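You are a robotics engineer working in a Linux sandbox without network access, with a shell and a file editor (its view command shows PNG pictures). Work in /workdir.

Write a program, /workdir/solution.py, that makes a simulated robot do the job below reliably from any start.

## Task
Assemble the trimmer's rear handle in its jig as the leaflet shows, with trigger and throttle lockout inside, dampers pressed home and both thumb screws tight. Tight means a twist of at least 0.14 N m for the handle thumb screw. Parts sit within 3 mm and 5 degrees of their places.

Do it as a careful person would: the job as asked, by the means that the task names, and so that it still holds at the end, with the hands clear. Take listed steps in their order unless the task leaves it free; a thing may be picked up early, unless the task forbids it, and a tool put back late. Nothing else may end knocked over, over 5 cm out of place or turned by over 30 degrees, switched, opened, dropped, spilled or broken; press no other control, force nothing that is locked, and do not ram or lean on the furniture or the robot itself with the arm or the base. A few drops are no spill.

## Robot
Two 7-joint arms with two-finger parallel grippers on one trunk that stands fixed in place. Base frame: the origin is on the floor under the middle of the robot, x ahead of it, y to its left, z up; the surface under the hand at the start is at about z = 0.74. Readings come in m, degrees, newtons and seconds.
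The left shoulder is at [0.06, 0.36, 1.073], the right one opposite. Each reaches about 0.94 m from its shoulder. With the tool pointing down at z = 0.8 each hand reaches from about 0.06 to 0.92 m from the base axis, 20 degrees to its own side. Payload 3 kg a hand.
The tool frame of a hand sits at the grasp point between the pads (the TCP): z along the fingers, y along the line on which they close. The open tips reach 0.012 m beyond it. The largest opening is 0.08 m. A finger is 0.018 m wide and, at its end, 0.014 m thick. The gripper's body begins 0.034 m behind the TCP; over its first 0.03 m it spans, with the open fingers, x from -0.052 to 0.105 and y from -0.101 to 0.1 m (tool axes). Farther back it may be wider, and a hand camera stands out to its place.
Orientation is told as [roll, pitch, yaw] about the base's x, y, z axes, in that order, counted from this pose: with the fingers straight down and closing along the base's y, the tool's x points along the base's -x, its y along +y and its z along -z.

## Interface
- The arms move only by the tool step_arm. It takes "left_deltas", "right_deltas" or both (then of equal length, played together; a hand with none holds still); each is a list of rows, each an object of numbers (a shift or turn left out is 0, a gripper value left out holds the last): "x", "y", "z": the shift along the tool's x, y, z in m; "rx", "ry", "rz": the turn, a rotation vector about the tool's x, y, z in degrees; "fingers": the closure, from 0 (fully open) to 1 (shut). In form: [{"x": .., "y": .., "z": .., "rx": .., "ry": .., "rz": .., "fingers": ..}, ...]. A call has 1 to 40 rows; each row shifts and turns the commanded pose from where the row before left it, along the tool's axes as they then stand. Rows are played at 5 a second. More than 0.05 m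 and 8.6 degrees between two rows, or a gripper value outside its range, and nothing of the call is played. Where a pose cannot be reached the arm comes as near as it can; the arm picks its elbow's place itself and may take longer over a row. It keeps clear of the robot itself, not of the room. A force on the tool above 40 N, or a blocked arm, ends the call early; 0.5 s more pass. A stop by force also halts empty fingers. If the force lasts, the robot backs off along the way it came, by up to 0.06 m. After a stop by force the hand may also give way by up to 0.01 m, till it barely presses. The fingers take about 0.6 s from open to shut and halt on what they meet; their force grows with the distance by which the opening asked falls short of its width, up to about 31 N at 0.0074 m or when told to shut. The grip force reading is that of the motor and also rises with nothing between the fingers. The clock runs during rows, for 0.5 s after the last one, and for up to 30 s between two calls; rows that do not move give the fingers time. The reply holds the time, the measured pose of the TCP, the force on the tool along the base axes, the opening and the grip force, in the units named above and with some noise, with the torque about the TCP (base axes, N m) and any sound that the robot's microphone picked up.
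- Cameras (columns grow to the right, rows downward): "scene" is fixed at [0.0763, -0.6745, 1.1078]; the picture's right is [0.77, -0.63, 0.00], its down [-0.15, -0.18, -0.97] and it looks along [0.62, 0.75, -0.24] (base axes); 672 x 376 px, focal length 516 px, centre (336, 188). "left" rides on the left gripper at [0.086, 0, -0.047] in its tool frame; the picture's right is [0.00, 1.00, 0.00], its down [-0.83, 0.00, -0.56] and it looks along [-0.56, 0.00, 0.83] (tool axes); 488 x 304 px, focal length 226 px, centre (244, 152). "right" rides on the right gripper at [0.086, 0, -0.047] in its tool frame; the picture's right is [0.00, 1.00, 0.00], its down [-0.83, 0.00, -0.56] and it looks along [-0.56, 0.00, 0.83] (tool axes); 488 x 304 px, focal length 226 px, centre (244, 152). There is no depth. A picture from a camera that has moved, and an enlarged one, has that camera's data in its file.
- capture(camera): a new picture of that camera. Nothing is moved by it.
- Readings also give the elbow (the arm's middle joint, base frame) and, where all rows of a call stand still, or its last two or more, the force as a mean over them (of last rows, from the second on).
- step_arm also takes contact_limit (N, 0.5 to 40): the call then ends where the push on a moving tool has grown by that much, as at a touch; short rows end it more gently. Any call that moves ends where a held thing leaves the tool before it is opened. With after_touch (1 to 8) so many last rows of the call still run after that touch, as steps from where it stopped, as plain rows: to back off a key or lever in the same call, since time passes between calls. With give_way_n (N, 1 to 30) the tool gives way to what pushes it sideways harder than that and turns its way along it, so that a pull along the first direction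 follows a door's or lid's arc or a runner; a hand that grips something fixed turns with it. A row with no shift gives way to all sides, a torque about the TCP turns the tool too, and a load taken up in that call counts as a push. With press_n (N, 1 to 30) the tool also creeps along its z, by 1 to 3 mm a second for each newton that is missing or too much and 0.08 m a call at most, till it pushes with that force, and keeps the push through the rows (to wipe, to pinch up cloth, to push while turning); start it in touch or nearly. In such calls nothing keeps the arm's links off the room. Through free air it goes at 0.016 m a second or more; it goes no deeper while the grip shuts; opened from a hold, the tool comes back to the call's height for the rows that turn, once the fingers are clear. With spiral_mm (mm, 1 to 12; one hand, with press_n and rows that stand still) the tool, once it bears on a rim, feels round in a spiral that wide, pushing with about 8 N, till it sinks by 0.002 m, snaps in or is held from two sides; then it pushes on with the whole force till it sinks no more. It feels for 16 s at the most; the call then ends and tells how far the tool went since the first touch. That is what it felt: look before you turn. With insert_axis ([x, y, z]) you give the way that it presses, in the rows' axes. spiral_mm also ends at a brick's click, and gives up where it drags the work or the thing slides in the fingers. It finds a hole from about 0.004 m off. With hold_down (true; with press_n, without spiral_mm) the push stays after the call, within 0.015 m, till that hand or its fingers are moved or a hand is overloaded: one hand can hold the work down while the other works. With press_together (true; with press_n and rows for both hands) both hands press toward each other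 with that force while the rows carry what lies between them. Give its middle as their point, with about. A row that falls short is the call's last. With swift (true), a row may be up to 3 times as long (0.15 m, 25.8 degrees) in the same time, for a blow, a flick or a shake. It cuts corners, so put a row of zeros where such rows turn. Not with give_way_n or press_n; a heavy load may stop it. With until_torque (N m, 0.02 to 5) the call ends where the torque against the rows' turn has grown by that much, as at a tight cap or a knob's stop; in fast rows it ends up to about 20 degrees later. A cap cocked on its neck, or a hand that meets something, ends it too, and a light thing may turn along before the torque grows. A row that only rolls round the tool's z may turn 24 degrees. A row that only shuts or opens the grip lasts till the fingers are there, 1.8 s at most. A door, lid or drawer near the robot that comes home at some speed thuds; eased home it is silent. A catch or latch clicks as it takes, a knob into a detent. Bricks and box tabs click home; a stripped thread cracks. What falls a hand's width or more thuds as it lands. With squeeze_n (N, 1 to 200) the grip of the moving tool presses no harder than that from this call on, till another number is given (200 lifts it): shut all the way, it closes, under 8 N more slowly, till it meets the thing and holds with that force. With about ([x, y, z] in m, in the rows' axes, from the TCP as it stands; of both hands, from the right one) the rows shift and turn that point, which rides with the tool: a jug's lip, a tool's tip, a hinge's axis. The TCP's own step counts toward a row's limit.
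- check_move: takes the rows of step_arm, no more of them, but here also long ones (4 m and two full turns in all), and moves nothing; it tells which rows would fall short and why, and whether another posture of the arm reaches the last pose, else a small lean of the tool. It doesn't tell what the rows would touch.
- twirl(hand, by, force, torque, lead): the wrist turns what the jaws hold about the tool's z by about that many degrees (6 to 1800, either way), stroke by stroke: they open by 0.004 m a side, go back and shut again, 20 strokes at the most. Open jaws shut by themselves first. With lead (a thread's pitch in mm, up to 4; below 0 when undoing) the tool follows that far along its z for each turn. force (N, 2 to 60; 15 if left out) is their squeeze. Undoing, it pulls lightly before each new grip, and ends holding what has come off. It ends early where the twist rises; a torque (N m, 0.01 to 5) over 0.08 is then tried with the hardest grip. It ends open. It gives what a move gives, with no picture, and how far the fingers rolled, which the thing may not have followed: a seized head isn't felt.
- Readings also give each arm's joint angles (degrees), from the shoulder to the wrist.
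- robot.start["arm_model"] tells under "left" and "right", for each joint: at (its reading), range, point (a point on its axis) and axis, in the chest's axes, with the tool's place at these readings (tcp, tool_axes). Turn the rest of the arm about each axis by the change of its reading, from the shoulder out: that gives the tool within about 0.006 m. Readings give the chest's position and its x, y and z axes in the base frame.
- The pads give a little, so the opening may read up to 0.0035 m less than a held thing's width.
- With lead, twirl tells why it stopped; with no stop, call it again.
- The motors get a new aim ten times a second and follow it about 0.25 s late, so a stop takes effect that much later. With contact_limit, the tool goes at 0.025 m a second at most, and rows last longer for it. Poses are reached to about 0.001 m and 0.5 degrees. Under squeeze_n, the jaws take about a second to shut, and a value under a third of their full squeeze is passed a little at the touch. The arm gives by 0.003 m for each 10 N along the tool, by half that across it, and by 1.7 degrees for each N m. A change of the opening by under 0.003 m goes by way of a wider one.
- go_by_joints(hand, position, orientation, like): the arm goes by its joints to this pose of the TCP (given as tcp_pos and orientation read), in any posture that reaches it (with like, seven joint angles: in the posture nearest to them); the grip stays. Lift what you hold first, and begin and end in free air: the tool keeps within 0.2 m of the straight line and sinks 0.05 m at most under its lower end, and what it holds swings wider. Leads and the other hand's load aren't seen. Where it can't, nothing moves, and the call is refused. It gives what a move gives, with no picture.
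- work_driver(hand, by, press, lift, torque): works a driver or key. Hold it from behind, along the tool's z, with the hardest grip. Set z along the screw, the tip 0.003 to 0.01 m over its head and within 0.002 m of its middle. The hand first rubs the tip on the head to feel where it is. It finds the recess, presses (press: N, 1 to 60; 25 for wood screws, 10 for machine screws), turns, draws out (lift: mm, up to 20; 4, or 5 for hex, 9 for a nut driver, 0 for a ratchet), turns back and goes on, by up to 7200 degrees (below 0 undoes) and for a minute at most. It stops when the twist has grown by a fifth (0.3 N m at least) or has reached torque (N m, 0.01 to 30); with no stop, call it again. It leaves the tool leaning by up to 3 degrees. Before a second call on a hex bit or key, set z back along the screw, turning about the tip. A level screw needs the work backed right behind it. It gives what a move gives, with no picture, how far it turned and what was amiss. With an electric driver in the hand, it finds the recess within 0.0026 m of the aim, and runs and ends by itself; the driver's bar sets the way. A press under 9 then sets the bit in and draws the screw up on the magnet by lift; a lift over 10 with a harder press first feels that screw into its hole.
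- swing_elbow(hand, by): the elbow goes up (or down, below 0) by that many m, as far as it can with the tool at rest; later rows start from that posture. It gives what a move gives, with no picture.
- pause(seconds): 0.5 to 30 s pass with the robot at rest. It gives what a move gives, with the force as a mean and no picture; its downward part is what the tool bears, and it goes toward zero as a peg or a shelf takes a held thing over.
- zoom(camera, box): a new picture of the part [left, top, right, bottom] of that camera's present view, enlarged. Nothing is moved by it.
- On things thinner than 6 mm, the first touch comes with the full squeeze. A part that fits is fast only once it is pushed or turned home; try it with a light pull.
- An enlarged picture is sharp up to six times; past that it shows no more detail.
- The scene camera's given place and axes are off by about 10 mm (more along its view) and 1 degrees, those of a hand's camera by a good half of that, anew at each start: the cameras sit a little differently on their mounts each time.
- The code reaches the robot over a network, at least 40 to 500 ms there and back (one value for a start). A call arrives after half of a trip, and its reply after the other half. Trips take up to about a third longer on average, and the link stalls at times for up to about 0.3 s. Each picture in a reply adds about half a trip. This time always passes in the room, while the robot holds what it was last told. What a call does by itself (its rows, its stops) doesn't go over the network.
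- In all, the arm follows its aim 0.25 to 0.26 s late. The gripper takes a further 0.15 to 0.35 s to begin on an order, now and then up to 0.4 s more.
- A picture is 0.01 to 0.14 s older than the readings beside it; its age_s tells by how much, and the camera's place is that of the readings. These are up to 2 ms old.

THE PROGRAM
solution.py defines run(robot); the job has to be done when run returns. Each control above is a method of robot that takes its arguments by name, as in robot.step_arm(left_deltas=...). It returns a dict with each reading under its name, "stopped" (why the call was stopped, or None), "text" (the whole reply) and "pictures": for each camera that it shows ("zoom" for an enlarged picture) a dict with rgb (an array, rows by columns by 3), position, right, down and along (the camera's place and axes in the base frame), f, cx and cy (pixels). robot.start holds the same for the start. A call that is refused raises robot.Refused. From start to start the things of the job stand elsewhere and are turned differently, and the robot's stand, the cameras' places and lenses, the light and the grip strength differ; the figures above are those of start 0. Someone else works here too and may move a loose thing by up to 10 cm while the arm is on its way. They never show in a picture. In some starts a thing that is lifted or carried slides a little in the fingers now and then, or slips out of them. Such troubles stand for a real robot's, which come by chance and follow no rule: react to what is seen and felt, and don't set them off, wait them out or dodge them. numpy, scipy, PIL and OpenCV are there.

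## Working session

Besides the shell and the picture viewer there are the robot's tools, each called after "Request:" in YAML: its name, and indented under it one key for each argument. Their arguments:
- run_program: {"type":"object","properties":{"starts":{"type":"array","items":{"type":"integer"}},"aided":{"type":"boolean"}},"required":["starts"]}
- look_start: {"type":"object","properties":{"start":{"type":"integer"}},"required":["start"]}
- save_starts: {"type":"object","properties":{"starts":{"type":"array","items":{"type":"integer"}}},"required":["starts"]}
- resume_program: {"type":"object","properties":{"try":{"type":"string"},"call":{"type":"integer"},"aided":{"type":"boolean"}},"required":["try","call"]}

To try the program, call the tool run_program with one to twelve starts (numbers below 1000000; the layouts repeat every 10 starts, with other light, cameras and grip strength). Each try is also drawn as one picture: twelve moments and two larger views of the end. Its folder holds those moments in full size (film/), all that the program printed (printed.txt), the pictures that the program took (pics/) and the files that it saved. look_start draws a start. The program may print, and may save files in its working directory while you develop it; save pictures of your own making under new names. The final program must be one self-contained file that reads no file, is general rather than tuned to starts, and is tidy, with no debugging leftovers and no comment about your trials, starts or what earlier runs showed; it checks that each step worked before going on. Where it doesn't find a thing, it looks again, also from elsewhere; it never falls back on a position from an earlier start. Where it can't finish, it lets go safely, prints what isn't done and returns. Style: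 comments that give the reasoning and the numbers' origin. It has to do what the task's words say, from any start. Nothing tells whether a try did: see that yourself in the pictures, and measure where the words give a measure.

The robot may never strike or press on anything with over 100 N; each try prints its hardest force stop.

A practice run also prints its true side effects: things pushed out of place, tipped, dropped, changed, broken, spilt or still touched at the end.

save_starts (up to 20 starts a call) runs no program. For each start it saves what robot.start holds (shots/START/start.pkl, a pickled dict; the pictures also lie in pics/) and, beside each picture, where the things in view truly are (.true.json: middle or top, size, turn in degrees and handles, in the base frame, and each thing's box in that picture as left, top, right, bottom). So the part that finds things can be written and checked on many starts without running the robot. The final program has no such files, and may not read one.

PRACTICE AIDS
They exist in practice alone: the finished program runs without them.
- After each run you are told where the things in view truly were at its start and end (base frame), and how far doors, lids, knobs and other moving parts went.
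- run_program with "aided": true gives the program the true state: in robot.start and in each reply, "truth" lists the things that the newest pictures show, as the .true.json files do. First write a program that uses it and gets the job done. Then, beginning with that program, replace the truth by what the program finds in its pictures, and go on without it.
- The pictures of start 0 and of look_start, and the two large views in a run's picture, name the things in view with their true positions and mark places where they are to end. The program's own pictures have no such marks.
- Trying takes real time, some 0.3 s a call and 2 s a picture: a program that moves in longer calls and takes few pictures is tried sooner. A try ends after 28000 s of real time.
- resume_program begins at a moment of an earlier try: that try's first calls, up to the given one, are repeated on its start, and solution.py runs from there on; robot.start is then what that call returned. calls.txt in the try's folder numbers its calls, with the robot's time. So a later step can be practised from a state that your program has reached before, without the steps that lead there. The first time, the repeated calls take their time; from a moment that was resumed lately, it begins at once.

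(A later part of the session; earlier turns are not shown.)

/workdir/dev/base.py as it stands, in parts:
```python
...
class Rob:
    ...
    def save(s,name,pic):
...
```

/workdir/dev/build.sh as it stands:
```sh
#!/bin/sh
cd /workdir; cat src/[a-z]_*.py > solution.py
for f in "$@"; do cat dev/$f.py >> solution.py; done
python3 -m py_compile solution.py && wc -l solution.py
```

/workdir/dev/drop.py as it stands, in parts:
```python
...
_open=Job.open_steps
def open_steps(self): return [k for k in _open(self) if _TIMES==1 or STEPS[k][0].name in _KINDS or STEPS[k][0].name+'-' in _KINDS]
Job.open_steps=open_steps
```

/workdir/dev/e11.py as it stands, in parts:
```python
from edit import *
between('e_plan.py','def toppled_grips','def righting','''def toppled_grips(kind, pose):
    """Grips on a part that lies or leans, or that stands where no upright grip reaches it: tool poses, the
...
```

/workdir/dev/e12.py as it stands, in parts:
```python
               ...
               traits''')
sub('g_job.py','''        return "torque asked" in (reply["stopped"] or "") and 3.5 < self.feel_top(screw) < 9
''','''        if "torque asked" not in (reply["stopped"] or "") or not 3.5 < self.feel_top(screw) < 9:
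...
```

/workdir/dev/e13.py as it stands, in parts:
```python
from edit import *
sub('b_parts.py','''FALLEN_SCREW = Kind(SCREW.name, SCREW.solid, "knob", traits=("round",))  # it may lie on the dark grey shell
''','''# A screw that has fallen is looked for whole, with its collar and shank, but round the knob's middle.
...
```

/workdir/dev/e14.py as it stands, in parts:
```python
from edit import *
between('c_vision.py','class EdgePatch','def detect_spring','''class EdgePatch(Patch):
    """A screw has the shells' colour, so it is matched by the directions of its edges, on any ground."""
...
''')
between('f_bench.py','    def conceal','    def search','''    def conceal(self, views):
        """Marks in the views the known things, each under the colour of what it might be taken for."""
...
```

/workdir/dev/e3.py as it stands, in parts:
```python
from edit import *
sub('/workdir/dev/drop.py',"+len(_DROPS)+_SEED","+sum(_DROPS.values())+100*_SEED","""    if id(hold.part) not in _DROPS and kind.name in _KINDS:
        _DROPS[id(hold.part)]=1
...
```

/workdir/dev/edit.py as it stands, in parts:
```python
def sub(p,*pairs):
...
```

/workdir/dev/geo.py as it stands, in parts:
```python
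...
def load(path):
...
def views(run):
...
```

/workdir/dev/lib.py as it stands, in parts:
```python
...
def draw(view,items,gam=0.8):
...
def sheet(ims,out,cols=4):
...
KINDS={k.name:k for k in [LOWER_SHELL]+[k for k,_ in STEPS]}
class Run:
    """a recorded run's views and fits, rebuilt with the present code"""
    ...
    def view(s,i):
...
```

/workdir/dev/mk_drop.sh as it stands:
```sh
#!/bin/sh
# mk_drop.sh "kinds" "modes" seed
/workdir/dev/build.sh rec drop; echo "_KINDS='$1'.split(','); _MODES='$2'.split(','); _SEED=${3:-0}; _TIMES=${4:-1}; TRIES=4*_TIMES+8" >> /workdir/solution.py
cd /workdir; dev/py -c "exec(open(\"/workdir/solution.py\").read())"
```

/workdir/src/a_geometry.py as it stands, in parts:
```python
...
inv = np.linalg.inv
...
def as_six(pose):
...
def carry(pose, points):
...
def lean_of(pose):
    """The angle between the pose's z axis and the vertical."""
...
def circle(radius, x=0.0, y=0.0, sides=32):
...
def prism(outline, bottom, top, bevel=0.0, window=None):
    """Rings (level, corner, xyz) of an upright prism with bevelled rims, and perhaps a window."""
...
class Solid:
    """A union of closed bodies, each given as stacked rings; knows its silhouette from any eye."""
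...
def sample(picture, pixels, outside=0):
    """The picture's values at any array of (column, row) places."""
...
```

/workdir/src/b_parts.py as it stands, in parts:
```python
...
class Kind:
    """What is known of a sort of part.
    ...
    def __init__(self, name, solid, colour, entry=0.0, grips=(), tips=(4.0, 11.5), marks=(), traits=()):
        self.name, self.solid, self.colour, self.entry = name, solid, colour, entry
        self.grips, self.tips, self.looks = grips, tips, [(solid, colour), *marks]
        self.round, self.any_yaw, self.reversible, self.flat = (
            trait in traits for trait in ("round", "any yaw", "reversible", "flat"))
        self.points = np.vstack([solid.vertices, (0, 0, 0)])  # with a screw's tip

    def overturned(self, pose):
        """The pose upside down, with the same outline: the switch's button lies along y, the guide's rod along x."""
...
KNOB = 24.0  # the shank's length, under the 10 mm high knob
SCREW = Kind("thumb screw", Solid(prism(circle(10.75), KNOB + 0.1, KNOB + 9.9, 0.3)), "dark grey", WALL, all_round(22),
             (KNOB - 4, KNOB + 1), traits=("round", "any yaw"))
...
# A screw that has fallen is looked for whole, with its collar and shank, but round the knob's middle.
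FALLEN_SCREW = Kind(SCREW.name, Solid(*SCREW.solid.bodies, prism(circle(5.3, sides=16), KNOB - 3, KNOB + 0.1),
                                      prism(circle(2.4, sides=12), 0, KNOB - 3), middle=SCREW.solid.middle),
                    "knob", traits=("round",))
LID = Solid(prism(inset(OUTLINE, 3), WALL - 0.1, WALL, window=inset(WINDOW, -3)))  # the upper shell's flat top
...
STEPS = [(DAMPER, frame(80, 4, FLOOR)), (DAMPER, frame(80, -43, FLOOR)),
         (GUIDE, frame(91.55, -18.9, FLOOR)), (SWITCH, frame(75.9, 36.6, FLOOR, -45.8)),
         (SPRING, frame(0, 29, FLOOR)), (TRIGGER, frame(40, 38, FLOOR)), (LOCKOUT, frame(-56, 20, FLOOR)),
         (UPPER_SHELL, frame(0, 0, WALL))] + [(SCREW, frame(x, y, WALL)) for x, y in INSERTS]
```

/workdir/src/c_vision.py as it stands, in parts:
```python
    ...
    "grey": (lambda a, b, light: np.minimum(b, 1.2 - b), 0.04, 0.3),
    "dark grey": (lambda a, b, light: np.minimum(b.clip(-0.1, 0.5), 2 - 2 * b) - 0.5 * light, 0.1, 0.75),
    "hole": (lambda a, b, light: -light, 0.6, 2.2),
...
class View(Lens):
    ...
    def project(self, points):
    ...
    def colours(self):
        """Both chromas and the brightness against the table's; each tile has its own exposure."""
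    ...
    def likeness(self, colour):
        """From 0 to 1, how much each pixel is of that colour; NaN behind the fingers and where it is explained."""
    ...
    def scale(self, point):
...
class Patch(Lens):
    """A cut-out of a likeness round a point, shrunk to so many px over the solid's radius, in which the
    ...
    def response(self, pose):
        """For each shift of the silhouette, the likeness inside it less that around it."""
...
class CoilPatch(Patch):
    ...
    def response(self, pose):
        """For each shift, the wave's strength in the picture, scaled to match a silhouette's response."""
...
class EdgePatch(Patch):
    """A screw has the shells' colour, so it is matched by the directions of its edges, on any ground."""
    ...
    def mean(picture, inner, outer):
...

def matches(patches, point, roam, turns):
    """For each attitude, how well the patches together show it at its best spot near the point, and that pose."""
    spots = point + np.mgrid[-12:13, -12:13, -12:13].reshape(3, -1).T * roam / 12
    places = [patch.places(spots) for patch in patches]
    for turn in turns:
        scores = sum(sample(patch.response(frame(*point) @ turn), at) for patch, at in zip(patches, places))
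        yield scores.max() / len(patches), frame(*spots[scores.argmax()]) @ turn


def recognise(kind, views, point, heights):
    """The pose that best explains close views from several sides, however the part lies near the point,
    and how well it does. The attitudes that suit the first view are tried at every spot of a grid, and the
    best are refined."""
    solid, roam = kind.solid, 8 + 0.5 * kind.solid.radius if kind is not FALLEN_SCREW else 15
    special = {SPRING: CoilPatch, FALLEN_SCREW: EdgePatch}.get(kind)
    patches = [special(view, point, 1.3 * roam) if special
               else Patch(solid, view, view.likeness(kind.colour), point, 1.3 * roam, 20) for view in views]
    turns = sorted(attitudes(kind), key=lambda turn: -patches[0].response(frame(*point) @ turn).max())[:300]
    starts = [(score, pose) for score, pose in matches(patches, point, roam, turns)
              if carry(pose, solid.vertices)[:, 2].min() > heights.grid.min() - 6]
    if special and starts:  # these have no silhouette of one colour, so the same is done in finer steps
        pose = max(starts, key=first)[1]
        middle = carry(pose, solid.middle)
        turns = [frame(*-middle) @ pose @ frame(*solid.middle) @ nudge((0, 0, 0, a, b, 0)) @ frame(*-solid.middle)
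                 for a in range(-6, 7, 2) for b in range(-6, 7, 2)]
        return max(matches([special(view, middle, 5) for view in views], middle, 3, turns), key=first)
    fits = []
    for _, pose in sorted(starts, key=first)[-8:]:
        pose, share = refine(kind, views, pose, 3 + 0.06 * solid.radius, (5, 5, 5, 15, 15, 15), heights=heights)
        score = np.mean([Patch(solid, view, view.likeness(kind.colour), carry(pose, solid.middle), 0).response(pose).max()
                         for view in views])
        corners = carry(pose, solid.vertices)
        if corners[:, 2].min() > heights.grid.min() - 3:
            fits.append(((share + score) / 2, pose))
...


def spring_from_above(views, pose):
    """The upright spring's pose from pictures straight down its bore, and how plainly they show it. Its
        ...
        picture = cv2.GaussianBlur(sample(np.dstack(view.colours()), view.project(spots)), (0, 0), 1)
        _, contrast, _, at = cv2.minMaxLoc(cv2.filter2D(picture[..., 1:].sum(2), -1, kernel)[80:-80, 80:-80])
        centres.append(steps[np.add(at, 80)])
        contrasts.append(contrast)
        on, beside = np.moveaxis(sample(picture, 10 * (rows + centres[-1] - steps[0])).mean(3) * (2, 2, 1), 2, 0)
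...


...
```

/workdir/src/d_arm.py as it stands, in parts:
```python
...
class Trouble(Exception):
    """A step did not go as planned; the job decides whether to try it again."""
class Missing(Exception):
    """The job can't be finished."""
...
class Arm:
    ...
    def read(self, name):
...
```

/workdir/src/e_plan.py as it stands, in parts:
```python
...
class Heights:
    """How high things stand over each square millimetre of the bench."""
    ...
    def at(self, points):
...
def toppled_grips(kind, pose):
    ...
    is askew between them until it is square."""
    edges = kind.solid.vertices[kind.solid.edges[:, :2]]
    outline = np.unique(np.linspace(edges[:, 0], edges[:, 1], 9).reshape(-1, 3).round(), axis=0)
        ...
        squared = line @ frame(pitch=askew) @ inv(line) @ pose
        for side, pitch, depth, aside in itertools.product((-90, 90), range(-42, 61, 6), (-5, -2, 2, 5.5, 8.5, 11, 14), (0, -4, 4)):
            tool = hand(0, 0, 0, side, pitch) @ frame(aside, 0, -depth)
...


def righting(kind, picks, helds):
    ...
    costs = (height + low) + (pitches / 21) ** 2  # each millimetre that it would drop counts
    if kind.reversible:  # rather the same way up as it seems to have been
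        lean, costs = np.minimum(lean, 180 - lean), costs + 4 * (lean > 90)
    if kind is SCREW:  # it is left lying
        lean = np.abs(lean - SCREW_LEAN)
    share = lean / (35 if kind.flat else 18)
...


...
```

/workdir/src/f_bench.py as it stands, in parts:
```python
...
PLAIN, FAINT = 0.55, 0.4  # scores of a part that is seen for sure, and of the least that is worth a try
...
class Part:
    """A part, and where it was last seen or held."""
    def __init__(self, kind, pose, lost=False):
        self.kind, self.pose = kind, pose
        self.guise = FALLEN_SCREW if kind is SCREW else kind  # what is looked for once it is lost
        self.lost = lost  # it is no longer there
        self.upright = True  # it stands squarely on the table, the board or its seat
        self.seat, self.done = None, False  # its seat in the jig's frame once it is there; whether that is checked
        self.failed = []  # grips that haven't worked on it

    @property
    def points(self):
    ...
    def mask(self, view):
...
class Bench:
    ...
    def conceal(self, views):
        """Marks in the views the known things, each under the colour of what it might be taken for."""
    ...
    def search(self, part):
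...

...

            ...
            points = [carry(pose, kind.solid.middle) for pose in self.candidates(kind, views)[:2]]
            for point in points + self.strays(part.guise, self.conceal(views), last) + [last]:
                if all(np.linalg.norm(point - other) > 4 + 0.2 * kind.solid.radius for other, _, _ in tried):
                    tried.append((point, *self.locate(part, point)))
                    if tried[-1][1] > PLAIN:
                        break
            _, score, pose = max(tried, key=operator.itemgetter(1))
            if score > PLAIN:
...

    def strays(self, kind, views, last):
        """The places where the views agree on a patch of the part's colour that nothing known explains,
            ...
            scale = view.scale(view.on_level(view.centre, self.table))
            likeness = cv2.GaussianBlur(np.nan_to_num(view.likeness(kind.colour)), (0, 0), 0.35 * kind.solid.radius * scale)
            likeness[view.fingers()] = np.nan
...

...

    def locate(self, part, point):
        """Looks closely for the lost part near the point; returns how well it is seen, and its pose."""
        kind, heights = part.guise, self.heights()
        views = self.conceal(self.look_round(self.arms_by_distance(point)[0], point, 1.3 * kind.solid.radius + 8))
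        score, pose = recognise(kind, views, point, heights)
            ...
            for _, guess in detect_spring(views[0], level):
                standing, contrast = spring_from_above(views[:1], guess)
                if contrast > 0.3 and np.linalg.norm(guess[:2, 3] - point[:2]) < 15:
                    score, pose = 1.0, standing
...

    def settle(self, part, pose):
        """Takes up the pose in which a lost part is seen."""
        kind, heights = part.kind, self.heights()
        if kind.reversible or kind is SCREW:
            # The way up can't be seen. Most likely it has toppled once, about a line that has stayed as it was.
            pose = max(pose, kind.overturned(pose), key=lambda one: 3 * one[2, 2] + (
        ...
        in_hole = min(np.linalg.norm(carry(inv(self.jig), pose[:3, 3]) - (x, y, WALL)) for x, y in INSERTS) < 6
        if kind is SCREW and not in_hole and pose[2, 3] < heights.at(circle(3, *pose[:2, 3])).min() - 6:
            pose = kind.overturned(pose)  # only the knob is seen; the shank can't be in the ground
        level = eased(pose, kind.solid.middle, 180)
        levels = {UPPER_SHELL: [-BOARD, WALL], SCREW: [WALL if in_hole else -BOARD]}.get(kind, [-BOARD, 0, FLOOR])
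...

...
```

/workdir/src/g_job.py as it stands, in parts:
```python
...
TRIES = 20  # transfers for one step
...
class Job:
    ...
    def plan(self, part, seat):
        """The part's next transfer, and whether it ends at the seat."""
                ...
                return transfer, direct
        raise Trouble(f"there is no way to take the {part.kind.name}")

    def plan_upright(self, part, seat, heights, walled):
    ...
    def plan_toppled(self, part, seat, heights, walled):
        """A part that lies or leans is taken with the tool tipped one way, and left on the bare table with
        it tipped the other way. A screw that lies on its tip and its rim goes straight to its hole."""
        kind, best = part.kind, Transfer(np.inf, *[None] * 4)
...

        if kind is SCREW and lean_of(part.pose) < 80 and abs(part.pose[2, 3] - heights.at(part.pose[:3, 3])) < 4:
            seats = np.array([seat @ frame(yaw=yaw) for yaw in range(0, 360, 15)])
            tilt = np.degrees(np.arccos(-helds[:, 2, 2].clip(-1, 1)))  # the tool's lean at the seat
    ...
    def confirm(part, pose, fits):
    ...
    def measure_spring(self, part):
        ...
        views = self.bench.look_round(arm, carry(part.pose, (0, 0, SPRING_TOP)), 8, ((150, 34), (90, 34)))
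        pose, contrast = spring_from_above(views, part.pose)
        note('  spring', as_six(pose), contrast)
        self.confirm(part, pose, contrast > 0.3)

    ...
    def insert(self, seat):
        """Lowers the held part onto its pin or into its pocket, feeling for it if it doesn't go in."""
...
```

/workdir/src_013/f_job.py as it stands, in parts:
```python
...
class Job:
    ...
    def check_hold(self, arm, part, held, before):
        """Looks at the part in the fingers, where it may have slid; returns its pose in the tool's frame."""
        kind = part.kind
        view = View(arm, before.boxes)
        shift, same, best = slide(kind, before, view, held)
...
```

```bash
cd /workdir/dev; cat > t43.py <<'E'
exec(open("lib.py").read())
R={}
for run,i,p,err in pickle.load(open('/tmp/a.pkl','rb'))+pickle.load(open('/tmp/b.pkl','rb')):
    r=R.setdefault(run,None) or Run(run); R[run]=r; b=r.job.bench
    f=[f for f in r.fits if f[6]=='recognise' and f[0]=='thumb screw'][i]; b.parts=[Part(KINDS[n],q,l) for n,q,l in f[4]['parts']]
    V=b.conceal([r.view(v) for v in f[1]]); m=carry(p,SCREW.solid.middle)
    e=[EdgePatch(v,m,0).response(p).max() for v in V]
    k=[Patch(SCREW.solid,v,v.likeness('knob'),m,0).response(p).max() for v in V]
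    th=[];col=[]
    for v in V:
        a,bb,l=v.colours(); s=v.scale(m)
        z=np.arange(3,19,0.1); pts=carry(p,np.stack(np.broadcast_arrays(0,0,z),-1))
        prof=sample(cv2.GaussianBlur(l,(0,0),0.5),v.project(pts)[None])[0]
        prof=prof-cv2.GaussianBlur(prof[None],(0,0),6)[0]
        th.append(abs((prof*np.exp(2j*np.pi*z)).mean())/(prof.std()+0.01))
        ins=SCREW.solid.mask(v,inv(v.camera)@p)>0
        col.append((np.median(a[ins]),np.median(bb[ins]),np.median(l[ins])) if ins.any() else (0,0,0))
    print(run[-3:],i,round(err),'edge',np.round(e,2),'reg',np.round(k,2),'thr',np.round(th,2),'col',np.median(col,0).round(2))
E
./py t43.py
```

```text
024 0 1 edge [0.52 0.38 0.49] reg [ 0.6   0.35 -0.01] thr [0.01 0.08 0.06] col [-0.08  0.19 -0.74]
024 1 77 edge [0.51 0.34 0.36] reg [0.23 0.12 0.15] thr [0.02 0.04 0.01] col [-0.65  0.78 -0.7 ]
024 2 34 edge [0.27 0.38 0.33] reg [-0.02  0.07  0.04] thr [0.03 0.06 0.04] col [ 0.04 -0.04 -0.6 ]
024 3 8 edge [0.43 0.26 0.36] reg [0.51 0.03 0.01] thr [0.06 0.01 0.  ] col [-0.1   0.14 -0.16]
024 4 151 edge [0.38 0.41 0.44] reg [-0.06 -0.05 -0.04] thr [0.02 0.01 0.  ] col [-0.05  0.09  0.21]
024 5 1 edge [0.51 0.38 0.5 ] reg [0.55 0.41 0.  ] thr [0.03 0.08 0.04] col [-0.08  0.16 -0.69]
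024 7 32 edge [0.28 0.34 0.18] reg [-0.07  0.03 -0.  ] thr [0.01 0.02 0.02] col [ 0.01 -0.01 -0.2 ]
024 8 1 edge [0.55 0.36 0.5 ] reg [ 0.6   0.39 -0.  ] thr [0.06 0.09 0.08] col [-0.07  0.17 -0.73]
024 9 38 edge [0.4  0.28 0.34] reg [-0.06  0.02  0.02] thr [0.   0.01 0.02] col [ 0.05 -0.07 -0.32]
024 10 147 edge [0.52 0.64 0.43] reg [0.64 0.63 0.53] thr [0.   0.03 0.03] col [-0.62  0.75 -0.71]
024 13 2 edge [0.52 0.13 0.47] reg [ 0.58  0.19 -0.  ] thr [0.05 0.05 0.09] col [-0.07  0.19 -0.64]
024 14 142 edge [0.18 0.3  0.37] reg [0.03 0.02 0.02] thr [0.06 0.04 0.03] col [-0.05  0.07 -0.01]
024 16 145 edge [0.47 0.42 0.55] reg [0.62 0.58 0.59] thr [0.03 0.01 0.03] col [-0.62  0.75 -0.69]
024 17 1 edge [0.53 0.38 0.49] reg [0.57 0.07 0.01] thr [0.02 0.05 0.05] col [-0.14  0.19  0.  ]
t12 0 0 edge [0.75 0.66 0.59] reg [0.71 0.72 0.81] thr [0.   0.04 0.01] col [-0.06  0.2  -0.75]
t12 1 26 edge [0.09 0.15 0.35] reg [ 0.09 -0.18  0.11] thr [0.02 0.03 0.  ] col [-0.06  0.2  -0.46]
t12 2 72 edge [0.18 0.16 0.24] reg [ 0.02 -0.01 -0.  ] thr [0.02 0.02 0.07] col [ 0.11 -0.06 -0.04]
t12 3 27 edge [0.25 0.19 0.27] reg [-0.05  0.07 -0.08] thr [0.02 0.03 0.01] col [ 0.04 -0.05 -0.25]
t12 4 109 edge [0.18 0.08 0.27] reg [ 0.03 -0.05  0.05] thr [0.01 0.   0.02] col [-0.07  0.21 -0.16]
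t12 5 1 edge [0.74 0.58 0.61] reg [0.81 0.69 0.85] thr [0.   0.04 0.01] col [-0.06  0.2  -0.83]
t12 6 472 edge [0.19 0.19 0.15] reg [ 0.21  0.21 -0.05] thr [0.03 0.09 0.01] col [ 0.01  0.01 -0.95]
t12 7 222 edge [0.03 0.32 0.21] reg [0.   0.16 0.01] thr [0.   0.   0.06] col [-0.01  0.03  0.05]
t12 10 462 edge [0.19 0.27 0.13] reg [-0.    0.15 -0.04] thr [0.01 0.04 0.  ] col [-0.    0.01 -0.85]
t12 11 458 edge [0.27 0.27 0.13] reg [ 0.18  0.18 -0.05] thr [0.04 0.05 0.01] col [ 0.    0.02 -0.88]
t12 12 465 edge [0.23 0.21 0.19] reg [ 0.02  0.17 -0.01] thr [0.06 0.02 0.  ] col [-0.01  0.03 -0.77]
```

```bash
cd /workdir/dev; cat > e15.py <<'E'
from edit import *
sub('c_vision.py','np.minimum(b.clip(-0.1, 0.5), 2 - 2 * b) - 0.5 * light','np.minimum(b.clip(-0.1, 0.5), 1 + 3.5 * a) - 0.5 * light',
'''        return max(matches([special(view, middle, 5) for view in views], middle, 3, turns), key=first)
''','''        score, pose = max(matches([special(view, middle, 5) for view in views], middle, 3, turns), key=first)
        if kind is FALLEN_SCREW:  # the jig has edges enough to match half of it, but no dark knob
            score += 0.45 * max(contrast(SCREW.solid, view, "knob", pose) for view in views) - 0.1
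        return score, pose
''','''        score = np.mean([Patch(solid, view, view.likeness(kind.colour), carry(pose, solid.middle), 0).response(pose).max()
                         for view in views])
''','''        score = np.mean([contrast(solid, view, kind.colour, pose) for view in views])
''','''def matches(''','''def contrast(solid, view, colour, pose):
    return Patch(solid, view, view.likeness(colour), carry(pose, solid.middle), 0).response(pose).max()


def matches(''','_, contrast, _, at = cv2','_, peak, _, at = cv2','contrasts.append(contrast)','contrasts.append(peak)')
sub('b_parts.py','''        self.points = np.vstack([solid.vertices, (0, 0, 0)])  # with a screw's tip
''','''        self.points = np.vstack([solid.vertices, (0, 0, 0)])  # with a screw's tip
        self.fallen = self  # what is looked for once it is lost
''','FALLEN_SCREW = Kind(SCREW.name, Solid(*SCREW.solid.bodies, prism(circle(5.3, sides=16), KNOB - 3, KNOB + 0.1),\n                                      prism(circle(2.4, sides=12), 0, KNOB - 3), middle=SCREW.solid.middle),\n                    "knob", traits=("round",))',
'''FALLEN_SCREW = SCREW.fallen = Kind(SCREW.name, Solid(
    *SCREW.solid.bodies, prism(circle(5.3, sides=16), KNOB - 3, KNOB + 0.1), prism(circle(2.4, sides=12), 0, KNOB - 3),
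    middle=SCREW.solid.middle), "knob", traits=("round",))''')
sub('e_plan.py','edges = kind.solid.vertices[kind.solid.edges[:, :2]]','edges = kind.fallen.solid.vertices[kind.fallen.solid.edges[:, :2]]','(-5, -2, 2, 5.5, 8.5, 11, 14)','(-5, -2, 2, 5.5, 8.5, 11, 14, 18)')
sub('f_bench.py','''        self.guise = FALLEN_SCREW if kind is SCREW else kind  # what is looked for once it is lost
''','','''            for point in points + self.strays(part.guise, self.conceal(views), last) + [last]:
                if all(np.linalg.norm(point - other) > 4 + 0.2 * kind.solid.radius for other, _, _ in tried):
                    tried.append((point, *self.locate(part, point)))
                    if tried[-1][1] > PLAIN:
                        break
''','''            points += self.strays(kind, self.conceal(views), last) + [last]
            while points and not any(score > PLAIN for _, score, _ in tried):
                point = points.pop(0)
                if all(np.linalg.norm(point - other) > 4 + 0.2 * kind.solid.radius for other, _, _ in tried):
                    score, pose = self.locate(kind.fallen, point)
                    tried.append((point, score, pose))
                    if score > FAINT:  # it may have been at the edge of the pictures
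                        points.insert(0, carry(pose, kind.solid.middle))
''','np.nan_to_num(view.likeness(kind.colour)), (0, 0), 0.35','np.nan_to_num(view.likeness(kind.fallen.colour)), (0, 0), 0.35',
'''    def locate(self, part, point):
        """Looks closely for the lost part near the point; returns how well it is seen, and its pose."""
        kind, heights = part.guise, self.heights()
''','''    def locate(self, kind, point):
        """Looks closely for a lost part near the point; returns how well it is seen, and its pose."""
        heights = self.heights()
''','standing, contrast = spring_from_above(views[:1], guess)\n                if contrast > 0.3','standing, plain = spring_from_above(views[:1], guess)\n                if plain > 0.3',
'        if kind.reversible or kind is SCREW:\n','        if kind.reversible:\n','''        if kind is SCREW and not in_hole and pose[2, 3] < heights.at(circle(3, *pose[:2, 3])).min() - 6:
            pose = kind.overturned(pose)  # only the knob is seen; the shank can't be in the ground
''','','        kind, heights = part.kind, self.heights()\n        if kind.rev','        kind = part.kind\n        if kind.rev')
sub('g_job.py','''        if kind is SCREW and lean_of(part.pose) < 80 and abs(part.pose[2, 3] - heights.at(part.pose[:3, 3])) < 4:
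''','''        if kind is SCREW:
''','A screw that lies on its tip and its rim goes straight to its hole.','A screw goes straight to its hole if it can.',
'pose, contrast = spring_from_above(views, part.pose)','pose, plain = spring_from_above(views, part.pose)',"note('  spring', as_six(pose), contrast)","note('  spring', as_six(pose), plain)",'self.confirm(part, pose, contrast > 0.3)','self.confirm(part, pose, plain > 0.3)')
sub('/workdir/dev/drop.py','''def open_steps(self): return''','''_attempt=Job.attempt
def attempt(self,kind,seat):
    if len(_REC[0].log)>_CAP: raise Missing('cap')
    return _attempt(self,kind,seat)
Job.attempt=attempt
_locate=Bench.locate
def locate(self,kind,point):
    if len(_REC[0].log)>_CAP+40: raise Missing('cap')
    return _locate(self,kind,point)
Bench.locate=locate
def open_steps(self): return''')
sub('/workdir/dev/mk_drop.sh','TRIES=4','_CAP=${5:-600}; TRIES=4')
E
./py e15.py; grep -n "guise" ../src/*; cat > t44.py <<'E'
exec(open("lib.py").read())
def note(*a): print(' '.join(str(np.round(x,2)) if not isinstance(x,(str,bool)) else str(x) for x in a))
r=Run('024'); b=r.job.bench; b.others,b.bare=r.meta['others'],r.meta['bare']
for a in r.job.arms: a.room=Heights(b.others)
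f=[f for f in r.fits if f[6]=='recognise' and f[0]=='thumb screw'][0]
b.parts=[Part(KINDS[n],q,l) for n,q,l in f[4]['parts']]
V=b.conceal([r.view(v) for v in f[1]]); W=b.conceal([r.view(v) for v in (f[1][0]-2,f[1][0]-1)])
part=[q for q in b.parts if q.lost][0]
b.strays(SCREW,W,part.middle)
s,p=recognise(FALLEN_SCREW,V,f[2],b.heights()); print(s)
b.settle(part,p); t=time.time(); T,d=r.job.plan(part,b.jig@STEPS[8][1]); print(time.time()-t)
sheet([cv2.resize(draw(v,[]),(732,456)) for v in W]+[cv2.resize((255*np.nan_to_num(v.likeness('knob'),nan=.3)).astype(np.uint8)[::-1,::-1,None].repeat(3,2),(732,456)) for v in W],'a',2)
E
./py t44.py
```

```text
  stray [ 767.5 -122.5  757.2] 0.69
  stray [ 765.  -142.5  783.2] 0.61
  stray [ 557.5 -260.   779.2] 0.49
  stray [ 557.5 -240.   779.2] 0.49
0.6212776
  settled thumb screw False [ 767.5  -123.75  763.45] 92.0 -5.75
plan thumb screw right via [724.  45.] lean 90 cost 20.14 pitch -18.0 0.0 yaw -90.03 grip [-17.11  -5.55  28.4 ] 9.8
0.4649336338043213
```

View /workdir/pics/a.png

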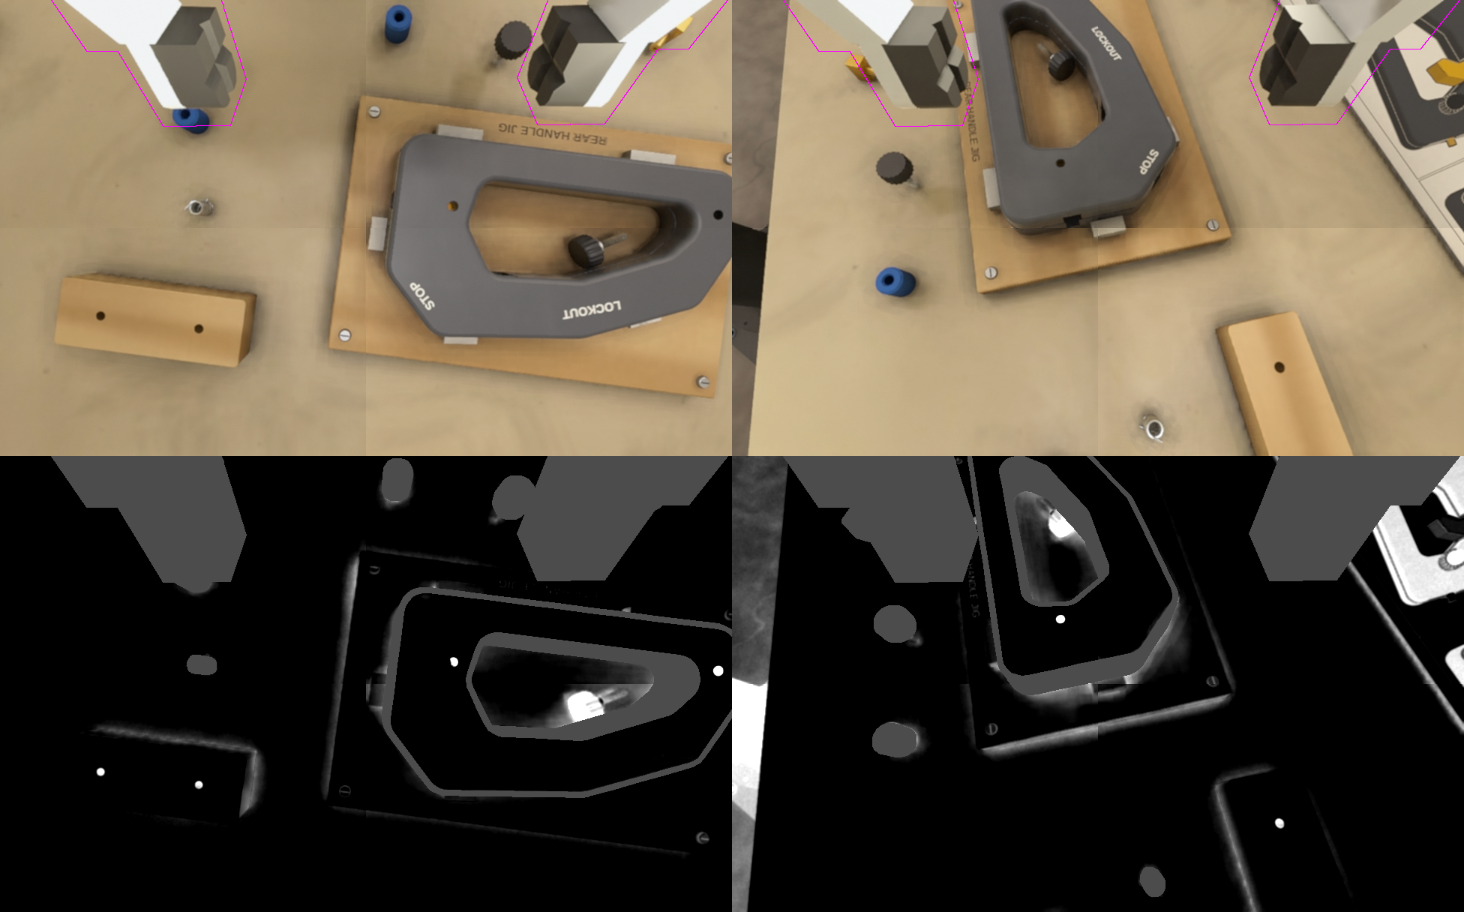

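```bash
cd /workdir/dev; ./mk_drop.sh "upper shell-,thumb screw" "way,way,seat" 1 3 600
```

```text
2072 solution.py
```

Request:
run_program:
  starts: [19]
  aided: true

```text
start 19: the program ran to its end; ended at 578 s after 283 calls; force stops 0; side effects: rh screw1 on the floor; picture: runs/025_start19/film.png
truly, at the start (base frame, m): upper handle shell middle [0.823, 0.169, 0.747], turned -92.0 degrees; throttle trigger middle [0.653, 0.227, 0.749], turned -167.0 degrees; throttle lockout lever middle [0.595, -0.01, 0.749], turned -55.0 degrees; return spring middle [0.687, 0.097, 0.749], turned -144.0 degrees; stop switch middle [0.664, -0.278, 0.749], turned -21.0 degrees; throttle cable guide middle [0.569, -0.281, 0.749], turned 86.0 degrees; vibration damper middle [0.642, -0.13, 0.749], turned 103.0 degrees; vibration damper middle [0.641, -0.36, 0.749], turned 160.0 degrees; handle thumb screw middle [0.703, -0.352, 0.757], turned -94.0 degrees; handle thumb screw middle [0.669, -0.183, 0.757], turned -113.0 degrees; line eyelet middle [0.665, -0.51, 0.75], turned -90.0 degrees; lower handle shell middle [0.769, -0.099, 0.763], turned -90.0 degrees; line eyelet middle [0.665, -0.585, 0.75], turned -84.0 degrees
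truly, at the end (base frame, m): upper handle shell middle [0.769, -0.1, 0.773], turned -90.0 degrees; throttle trigger middle [0.653, 0.227, 0.749], turned -167.0 degrees; throttle lockout lever middle [0.595, -0.01, 0.749], turned -55.0 degrees; return spring middle [0.687, 0.097, 0.749], turned -144.0 degrees; stop switch middle [0.664, -0.278, 0.749], turned -21.0 degrees; throttle cable guide middle [0.569, -0.281, 0.749], turned 86.0 degrees; vibration damper middle [0.642, -0.131, 0.749], turned 103.0 degrees; vibration damper middle [0.641, -0.36, 0.749], turned 160.0 degrees; handle thumb screw middle [0.703, -0.352, 0.757], turned -94.0 degrees; handle thumb screw middle [0.421, -0.194, 0.008], turned 145.0 degrees; line eyelet middle [0.665, -0.585, 0.75], turned -84.0 degrees; feed spring middle [0.67, -0.69, 0.747], turned -90.0 degrees; line eyelet middle [0.665, -0.51, 0.75], turned -90.0 degrees; line head housing middle [0.795, -0.58, 0.761], turned -80.0 degrees; cracked pulley middle [0.795, 0.595, 0.756], turned -90.0 degrees; scrap tray middle [0.81, 0.76, 0.754], turned -90.0 degrees
Trying again: the part has slipped out of the fingers.
Trying again: there is no way to take the thumb screw.
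Trying again: there is no way to take the thumb screw.
Trying again: there is no way to take the thumb screw.
Trying again: there is no way to take the thumb screw.
Trying again: there is no way to take the thumb screw.
Trying again: there is no way to take the thumb screw.
Trying again: there is no way to take the thumb screw.
Trying again: there is no way to take the thumb screw.
Trying again: there is no way to take the thumb screw.
Trying again: there is no way to take the thumb screw.
Trying again: there is no way to take the thumb screw.
Trying again: there is no way to take the thumb screw.
Trying again: there is no way to take the thumb screw.
Trying again: there is no way to take the thumb screw.
Trying again: there is no way to take the thumb screw.
Trying again: there is no way to take the thumb screw.
Trying again: there is no way to take the thumb screw.
Trying again: there is no way to take the thumb screw.
Trying again: there is no way to take the thumb screw.
Stopped: 20 tries have failed. Not done: thumb screw, thumb screw.
calls 283 cpu 170.4
```

```bash
cd /workdir; grep -v "  lower\|share\|  shell\|  hold\|aligned\|jig?\|calibrated\|no way" runs/025_start19/notes.txt | awk '$1>96' | cut -c1-170 | head -60; cd dev; ./py calls.py 025 thumb 100-125 | cut -c1-200
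```

```text
 99   measured thumb screw 2 [669.95 -182.66 740.2 -0 0 0.61] change [0.37 0.39 -0.03] 0.63
102   shut 20.80 26.90 [-0.3, 1.0, -0.4]
103   in hand [-0.74 -0.79 -0.21 0.1 -0.29 -0.01] 0.88
106 DROPPED thumb screw seat
107 TROUBLE the part has slipped out of the fingers
119 thumb screw []
119   stray [517.5 -165 745.3] 0.45
119   stray [975 -60 771.3] 0.45
119   stray [975 -40 771.3] 0.44
119   stray [965 -22.5 779.3] 0.42
126   located thumb screw 0.16 [504.25 -163.5 756.05] lean 59.17 yaw -15.25
133   located thumb screw 0.36 [979.75 -60.75 765.55] lean 94.00 yaw -81.00
139   located thumb screw 0.34 [987.5 -56.25 769.05] lean 36.05 yaw -148.82
145   located thumb screw 0.26 [964.75 -14.5 795.55] lean 98.99 yaw -82.98
151   located thumb screw 0.15 [706.66 -176.16 756.55] lean 90.00 yaw -99.00
152   unwind left [40.3, 17.7, -70.6, 129.9, 23.4, 46.4, 58.7]
189 thumb screw []
189   stray [975 -37.5 779.3] 0.57
189   stray [990 -115 771.3] 0.49
189   stray [995 -137.5 771.3] 0.47
189   stray [997.5 -160 771.3] 0.42
195   located thumb screw 0.26 [989.5 -29.5 795.8] lean 146.78 yaw -22.00
201   located thumb screw 0.46 [1001 -110.25 759.8] lean 112.00 yaw 94.74
207   located thumb screw 0.48 [999.75 -109.25 762.3] lean 85.02 yaw 104.03
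214   located thumb screw 0.17 [1001.75 -128.25 770.05] lean 52.11 yaw 160.70
220   located thumb screw 0.15 [1011.5 -153.25 783.55] lean 119.91 yaw 109.15
254 thumb screw []
254   stray [972.5 -30 779.3] 0.43
254   stray [825 365 745.3] 0.43
254   stray [675 367.5 745.3] 0.40
254   stray [805 365 745.3] 0.39
261   located thumb screw 0.09 [985.25 -36.25 792.3] lean 74.01 yaw -87.18
269   located thumb screw 0.21 [821.25 372 749.05] lean 83.00 yaw 180.00
275   located thumb screw 0.20 [672.5 374.5 755.8] lean 113.95 yaw -5.74
281   located thumb screw 0.22 [796.75 378.25 762.3] lean 101.96 yaw 176.14
281   settled thumb screw False [999.75 -109.25 762.3] 85.02 -7.00
100 r [670, -183, 772] [0, 0, 46] 29.5 [1, 0, 0] (703, -352, 757, -94, 0) (669, -183, 757, -113, 0)  
101 r [670, -183, 772] [0, 0, 46] 20.8 [1, 0, 0] (703, -352, 757, -94, 0) (669, -184, 757, -113, 0)  
102 r [670, -183, 772] [0, 0, 46] 20.8 [0, 1, 0] (703, -352, 757, -94, 0) (669, -184, 757, -113, 0)  
104 r [669, -184, 796] [0, 0, 46] 20.8 [1, 0, 0] (703, -352, 757, -94, 0) (668, -185, 782, -113, 0)  
105 r [746, -162, 827] [0, 0, 180] 20.8 [0, 0, 0] (703, -352, 757, -94, 0) (747, -161, 812, 21, 0)  
106 r [746, -161, 827] [0, 0, -180] 47.9 [0, 0, 0] (703, -352, 757, -94, 0) (722, -128, 801, 52, 165)  
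107 r [746, -161, 827] [0, 0, -180] 0.0 [1, 0, 0] (703, -352, 757, -94, 0) (528, -158, 751, 44, 90)  
108 r [746, -161, 827] [0, 0, -180] 8.0 [0, 0, 0] (703, -352, 757, -94, 0) (426, -190, 15, 110, 93) thud, thud 
109 r [746, -161, 840] [0, 0, -180] 8.0 [0, 0, 1] (703, -352, 757, -94, 0) (421, -194, 8, 145, 70)  
110 r [655, -188, 907] [0, 34, -164] 79.6 [-1, 0, 0] (703, -352, 757, -94, 0) (421, -194, 8, 145, 70)  
115 r [697, -181, 915] [0, 16, 86] 79.6 [0, 1, 0] (703, -352, 757, -94, 0) (421, -194, 8, 145, 70)  
120 r [472, -159, 842] [0, 34, 173] 79.6 [1, 0, 0] (703, -352, 757, -94, 0) (421, -194, 8, 145, 70)  
122 r [540, -172, 849] [0, -2, 163] 79.6 [0, 0, 0] (703, -352, 757, -94, 0) (421, -194, 8, 145, 70)  
123 r [537, -171, 848] [0, -2, 163] 79.6 [0, 0, 0] (703, -352, 757, -94, 0) (421, -194, 8, 145, 70)  
125 r [504, -180, 848] [0, -2, 53] 79.6 [-1, 0, 0] (703, -352, 757, -94, 0) (421, -194, 8, 145, 70)  
```

```bash
cd /workdir/dev; cat > e16.py <<'E'
from edit import *
sub('g_job.py','''        raise Trouble(f"there is no way to take the {part.kind.name}")
''','''        part.lost, part.refusals = True, part.refusals + 1  # it may have been misjudged
        raise (Trouble if part.refusals < 3 else Missing)(f"there is no way to take the {part.kind.name}")
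''')
sub('f_bench.py','''        self.failed = []  # grips that haven't worked on it
''','''        self.failed, self.refusals = [], 0  # grips that haven't worked on it; how often none was found
''')
sub('/workdir/dev/drop.py','''def open_steps(self): return''','''_search=Bench.search
def search(self,part):
    for n,k,r in _REC[0].log[-12:]:
        if isinstance(r,dict):
            T=r.get('truth',[]); T=T if isinstance(T,list) else T.get('things',T)
            if any(t['centre'][2]<0.5 for t in T): raise Missing('floor')
    return _search(self,part)
Bench.search=search
def open_steps(self): return''')
E
./py e16.py; cat > t45.py <<'E'
exec(open("lib.py").read())
r=Run(sys.argv[1]); im=np.clip((r.meta['others']-735)*3,0,255).astype(np.uint8); im=np.dstack([im,im,np.maximum(im,(r.meta['bare']*90).astype(np.uint8))])
Image.fromarray(im[::-1,::-1]).save('/workdir/pics/a.png')
E
./py t45.py 025; ./mk_drop.sh "upper shell-,thumb screw" "way" 2 3 520
```

```text
2081 solution.py
```

View /workdir/pics/a.png

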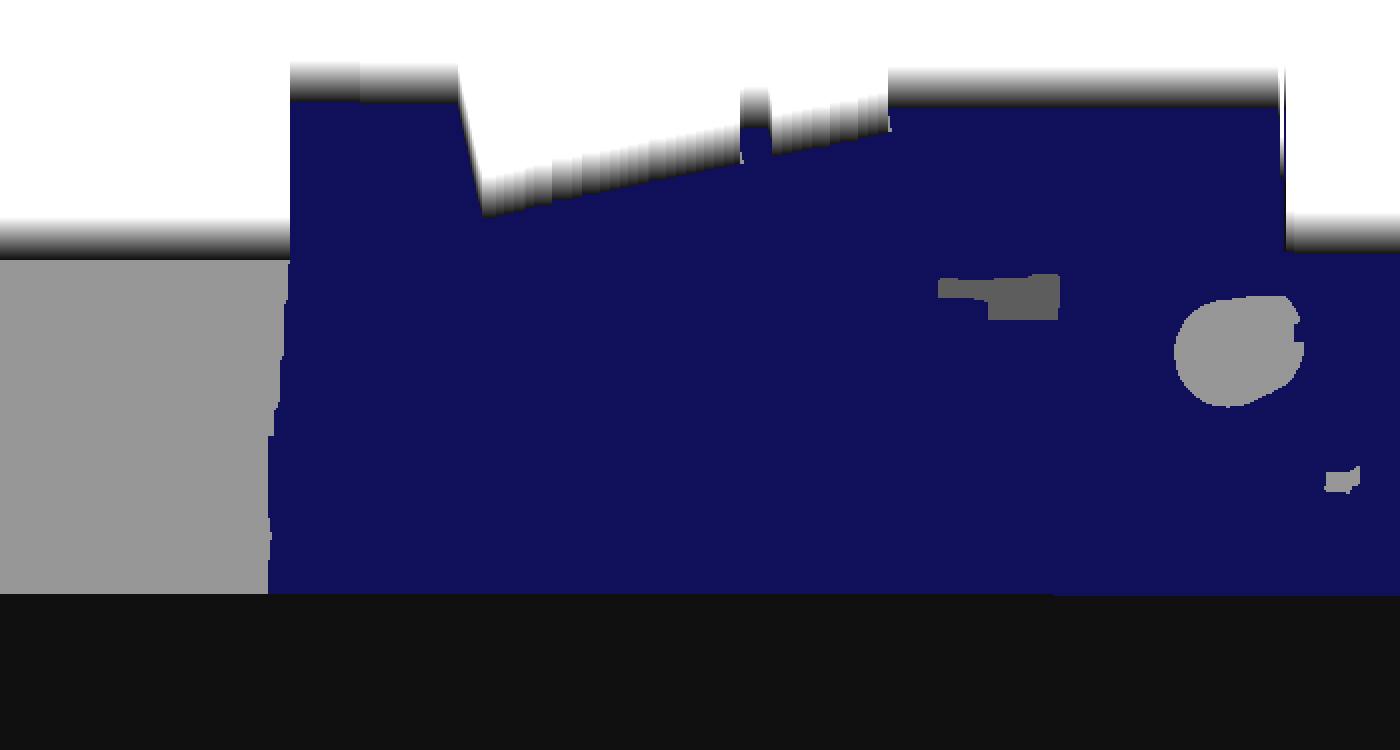

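Request:
run_program:
  starts: [17]
  aided: true

```text
start 17: the program ran to its end; ended at 1064 s after 369 calls; force stops 0; side effects: none; picture: runs/026_start17/film.png
truly, at the start (base frame, m): upper handle shell middle [0.888, 0.108, 0.747], turned -110.0 degrees; throttle trigger middle [0.641, -0.011, 0.749], turned 13.0 degrees; throttle lockout lever middle [0.734, 0.066, 0.749], turned -114.0 degrees; return spring middle [0.904, -0.338, 0.749], turned -150.0 degrees; stop switch middle [0.594, -0.319, 0.749], turned -180.0 degrees; throttle cable guide middle [0.603, -0.431, 0.749], turned 66.0 degrees; vibration damper middle [0.661, -0.545, 0.749], turned -75.0 degrees; vibration damper middle [0.628, -0.183, 0.749], turned -154.0 degrees; handle thumb screw middle [0.796, -0.37, 0.757], turned -125.0 degrees; handle thumb screw middle [0.675, -0.446, 0.757], turned 97.0 degrees
truly, at the end (base frame, m): upper handle shell middle [0.77, -0.199, 0.773], turned -90.0 degrees; throttle trigger middle [0.641, -0.011, 0.749], turned 13.0 degrees; throttle lockout lever middle [0.734, 0.066, 0.749], turned -114.0 degrees; return spring middle [0.904, -0.338, 0.749], turned -150.0 degrees; stop switch middle [0.594, -0.319, 0.749], turned -180.0 degrees; throttle cable guide middle [0.603, -0.431, 0.749], turned 66.0 degrees; vibration damper middle [0.661, -0.545, 0.749], turned -75.0 degrees; vibration damper middle [0.628, -0.183, 0.749], turned -154.0 degrees; handle thumb screw middle [0.751, -0.27, 0.777], turned -8.0 degrees; handle thumb screw middle [0.736, -0.109, 0.777], turned 117.0 degrees; scrap tray middle [0.81, 0.66, 0.754], turned -90.0 degrees; cracked pulley middle [0.795, 0.495, 0.756], turned -90.0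 degrees; screw block middle [0.85, -0.45, 0.753], turned -90.0 degrees; recoil starter housing middle [0.805, 0.88, 0.764], turned -90.0 degrees
Trying again: the part has slipped out of the fingers.
Trying again: the part has slipped out of the fingers.
The handle is assembled and both thumb screws are tight.
calls 369 cpu 135.2
```

```bash
cd /workdir; grep -v "  lower\|share\|  shell\|aligned\|jig?\|calibrated\|no way\|measured\|twirl.*None [0-9]" runs/026_start17/notes.txt | awk '$1>125' | cut -c1-150 | head -70; cd dev; cat d.sh
```

```text
134 upper shell [(0.52, 694, 178, -180)]
134   stray [752.5 200 745.19] 0.31
134   stray [630 172.5 745.19] 0.24
134   stray [480 182.5 749.19] 0.20
134   stray [865 260 745.19] 0.12
140   located upper shell 0.77 [699.75 178.25 747.35] lean 0.46 yaw -179.98
140   settled upper shell True [699.75 178.25 747.19] 0.00 0.15
140 plan upper shell right direct cost 4.87 pitch -12.00 -12.00 yaw -96.00 grip [76.14 -21.66 14.68] 50
143 plan upper shell right direct cost 4.25 pitch -12.00 -12.00 yaw -96.00 grip [76.14 -21.66 14.68] 50
150   shut 50.90 43.30 [0.6, 0.2, -0.3]
151   in hand [-0.27 -0.39 0.2 0.53 0.56 -0.28] 0.78
154   hold [0 0] 0.81 0.81 fit [-3.52 -0.42 2.12 1.75 1.58 1.05] 0.50 50.90
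158   hold [0 0] 0.85 0.85 fit [-0.68 -0.24 0.24 0.18 -0.11 -0.31] 0.38 50.90
159   gap 0.87 [-0.11 1.24 -0.87]
165   sits upper shell [-0.58 -0.78 -0.01] 0.14 time 321.40
165 plan thumb screw right direct cost 0.79 pitch -0.00 0.00 yaw 165.00 grip [0 0 32] 22
167 plan thumb screw right direct cost 0.19 pitch 0.00 0.00 yaw 165.00 grip [0 0 32] 22
177   shut 20.80 44.00 [0.2, -0.6, 0.0]
178   in hand [0.88 -0.2 1.03 -0.07 0.16 0.23] 0.91
180 DROPPED thumb screw way
181 TROUBLE the part has slipped out of the fingers
191 thumb screw [(0.85, 778, -395, 0)]
191   stray [777.5 -392.5 745.19] 0.84
191   stray [995 -415 771.19] 0.51
191   stray [990 -395 771.19] 0.48
191   stray [990 -375 771.19] 0.47
197   located thumb screw 0.81 [777.83 -393.92 752.44] lean 69.06 yaw 86.35
197   settled thumb screw False [777.83 -393.92 752.44] 69.06 -16.75
197 plan thumb screw right direct cost 8.67 pitch 36.00 -33.06 yaw -1.74 grip [-3 0.09 33.61] 22.00
204   shut 20.70 43.60 [-0.8, 0.2, 0.1]
208   hold [0 0] 0.51 0.51 fit [-1.06 0.08 -1.26 0.14 2.12 -0.09] 0.70 20.70
211   hold [0 0] 0.52 0.52 fit [-0.68 0.07 -1.07 0.13 5.08 -0.08] 0.69 20.70
213   gap -1.60 [-0.18 0.86 1.6]
228     pressed 4 {} [-0.7, 0.4, 4.0] None 
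229   felt 5.69
229 plan thumb screw right direct cost 0.79 pitch -0.00 0.00 yaw 15.00 grip [0 0 32] 22
232 plan thumb screw right direct cost 0.19 pitch 0.00 0.00 yaw 15.00 grip [0 0 32] 22
238   shut 20.60 43.80 [0.2, 0.6, -0.2]
239   in hand [-0.89 -0.11 0.2 0.46 -0.21 0.39] 0.84
241 DROPPED thumb screw way
242 TROUBLE the part has slipped out of the fingers
252 thumb screw []
252   stray [522.5 -275 745.19] 0.45
252   stray [990 -270 771.19] 0.44
252   stray [992.5 -250 771.19] 0.42
252   stray [540 -285 771.19] 0.42
258   located thumb screw 0.09 [518.5 -264.5 758.69] lean 138.00 yaw -30.00
264   located thumb screw 0.34 [1003.5 -269.25 768.94] lean 65.02 yaw 168.20
270   located thumb screw 0.21 [1004.5 -261.75 784.69] lean 75.03 yaw -102.91
277   located thumb screw 0.15 [531.5 -297 764.19] lean 81.00 yaw -81.00
283   located thumb screw 0.24 [687.53 -331.01 750.94] lean 66.05 yaw 174.26
284   unwind left [41.4, 19.7, -71.9, 129.4, 26.0, 47.1, -93.9]
318 thumb screw []
318   stray [700 -277.5 783.19] 0.60
318   stray [995 -410 779.19] 0.45
318   stray [992.5 -267.5 779.19] 0.44
318   stray [650 265 745.19] 0.43
325   located thumb screw 0.61 [704.25 -277.75 787.94] lean 3.60 yaw -59.79
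325   settled thumb screw False [704.25 -277.75 787.94] 3.60 18.75
325 plan thumb screw right direct cost 1.60 pitch 0.00 -1.15 yaw 104.93 grip [-0.29 -0.19 34.49] 22.00
331   shut 20.70 43.70 [0.3, 0.1, 0.1]
335   hold [0 0] 0.60 0.60 fit [-2.31 0.15 -0.9 0.28 -0.11 0.02] 0.99 20.70
338   hold [0 0] 0.50 0.50 fit [-2.21 0.11 -0.99 0.16 0.3 0.04] 0.81 20.70
340   gap -2.99 [-1.87 -1.34 2.99]
365     pressed 4 {} [-2.0, -0.2, 3.7] None 
367   felt 5.79
#!/bin/sh
# d.sh RUN : one line for each drop
for f in /workdir/runs/$1*/notes.txt; do echo "== $f"; grep -E "DROPPED|TROUBLE|located|settled|^ *[0-9]+ plan.*(via|screw)|Error" $f | grep -v "slipped out" | sed -E 's/\.[0-9]+//g; s/ yaw.*//; s/(located|settled|plan|DROPPED) (throttle |return |stop |cable |thumb |upper )?/\1 /' | awk '/DROPPED/{printf "\n%s %s:", $1, $3; next} /located/{printf " L"; next} /settled/{printf " %s%s", $4=="True"?"up":"lean"$8, "("$5","$6","$7")"; next} /plan/{printf " >%s/c%s", $(NF-5), $(NF-3); next} {printf " !%s", $0}' | tr -d '[]' | cut -c1-${2:-260}; echo; done
```

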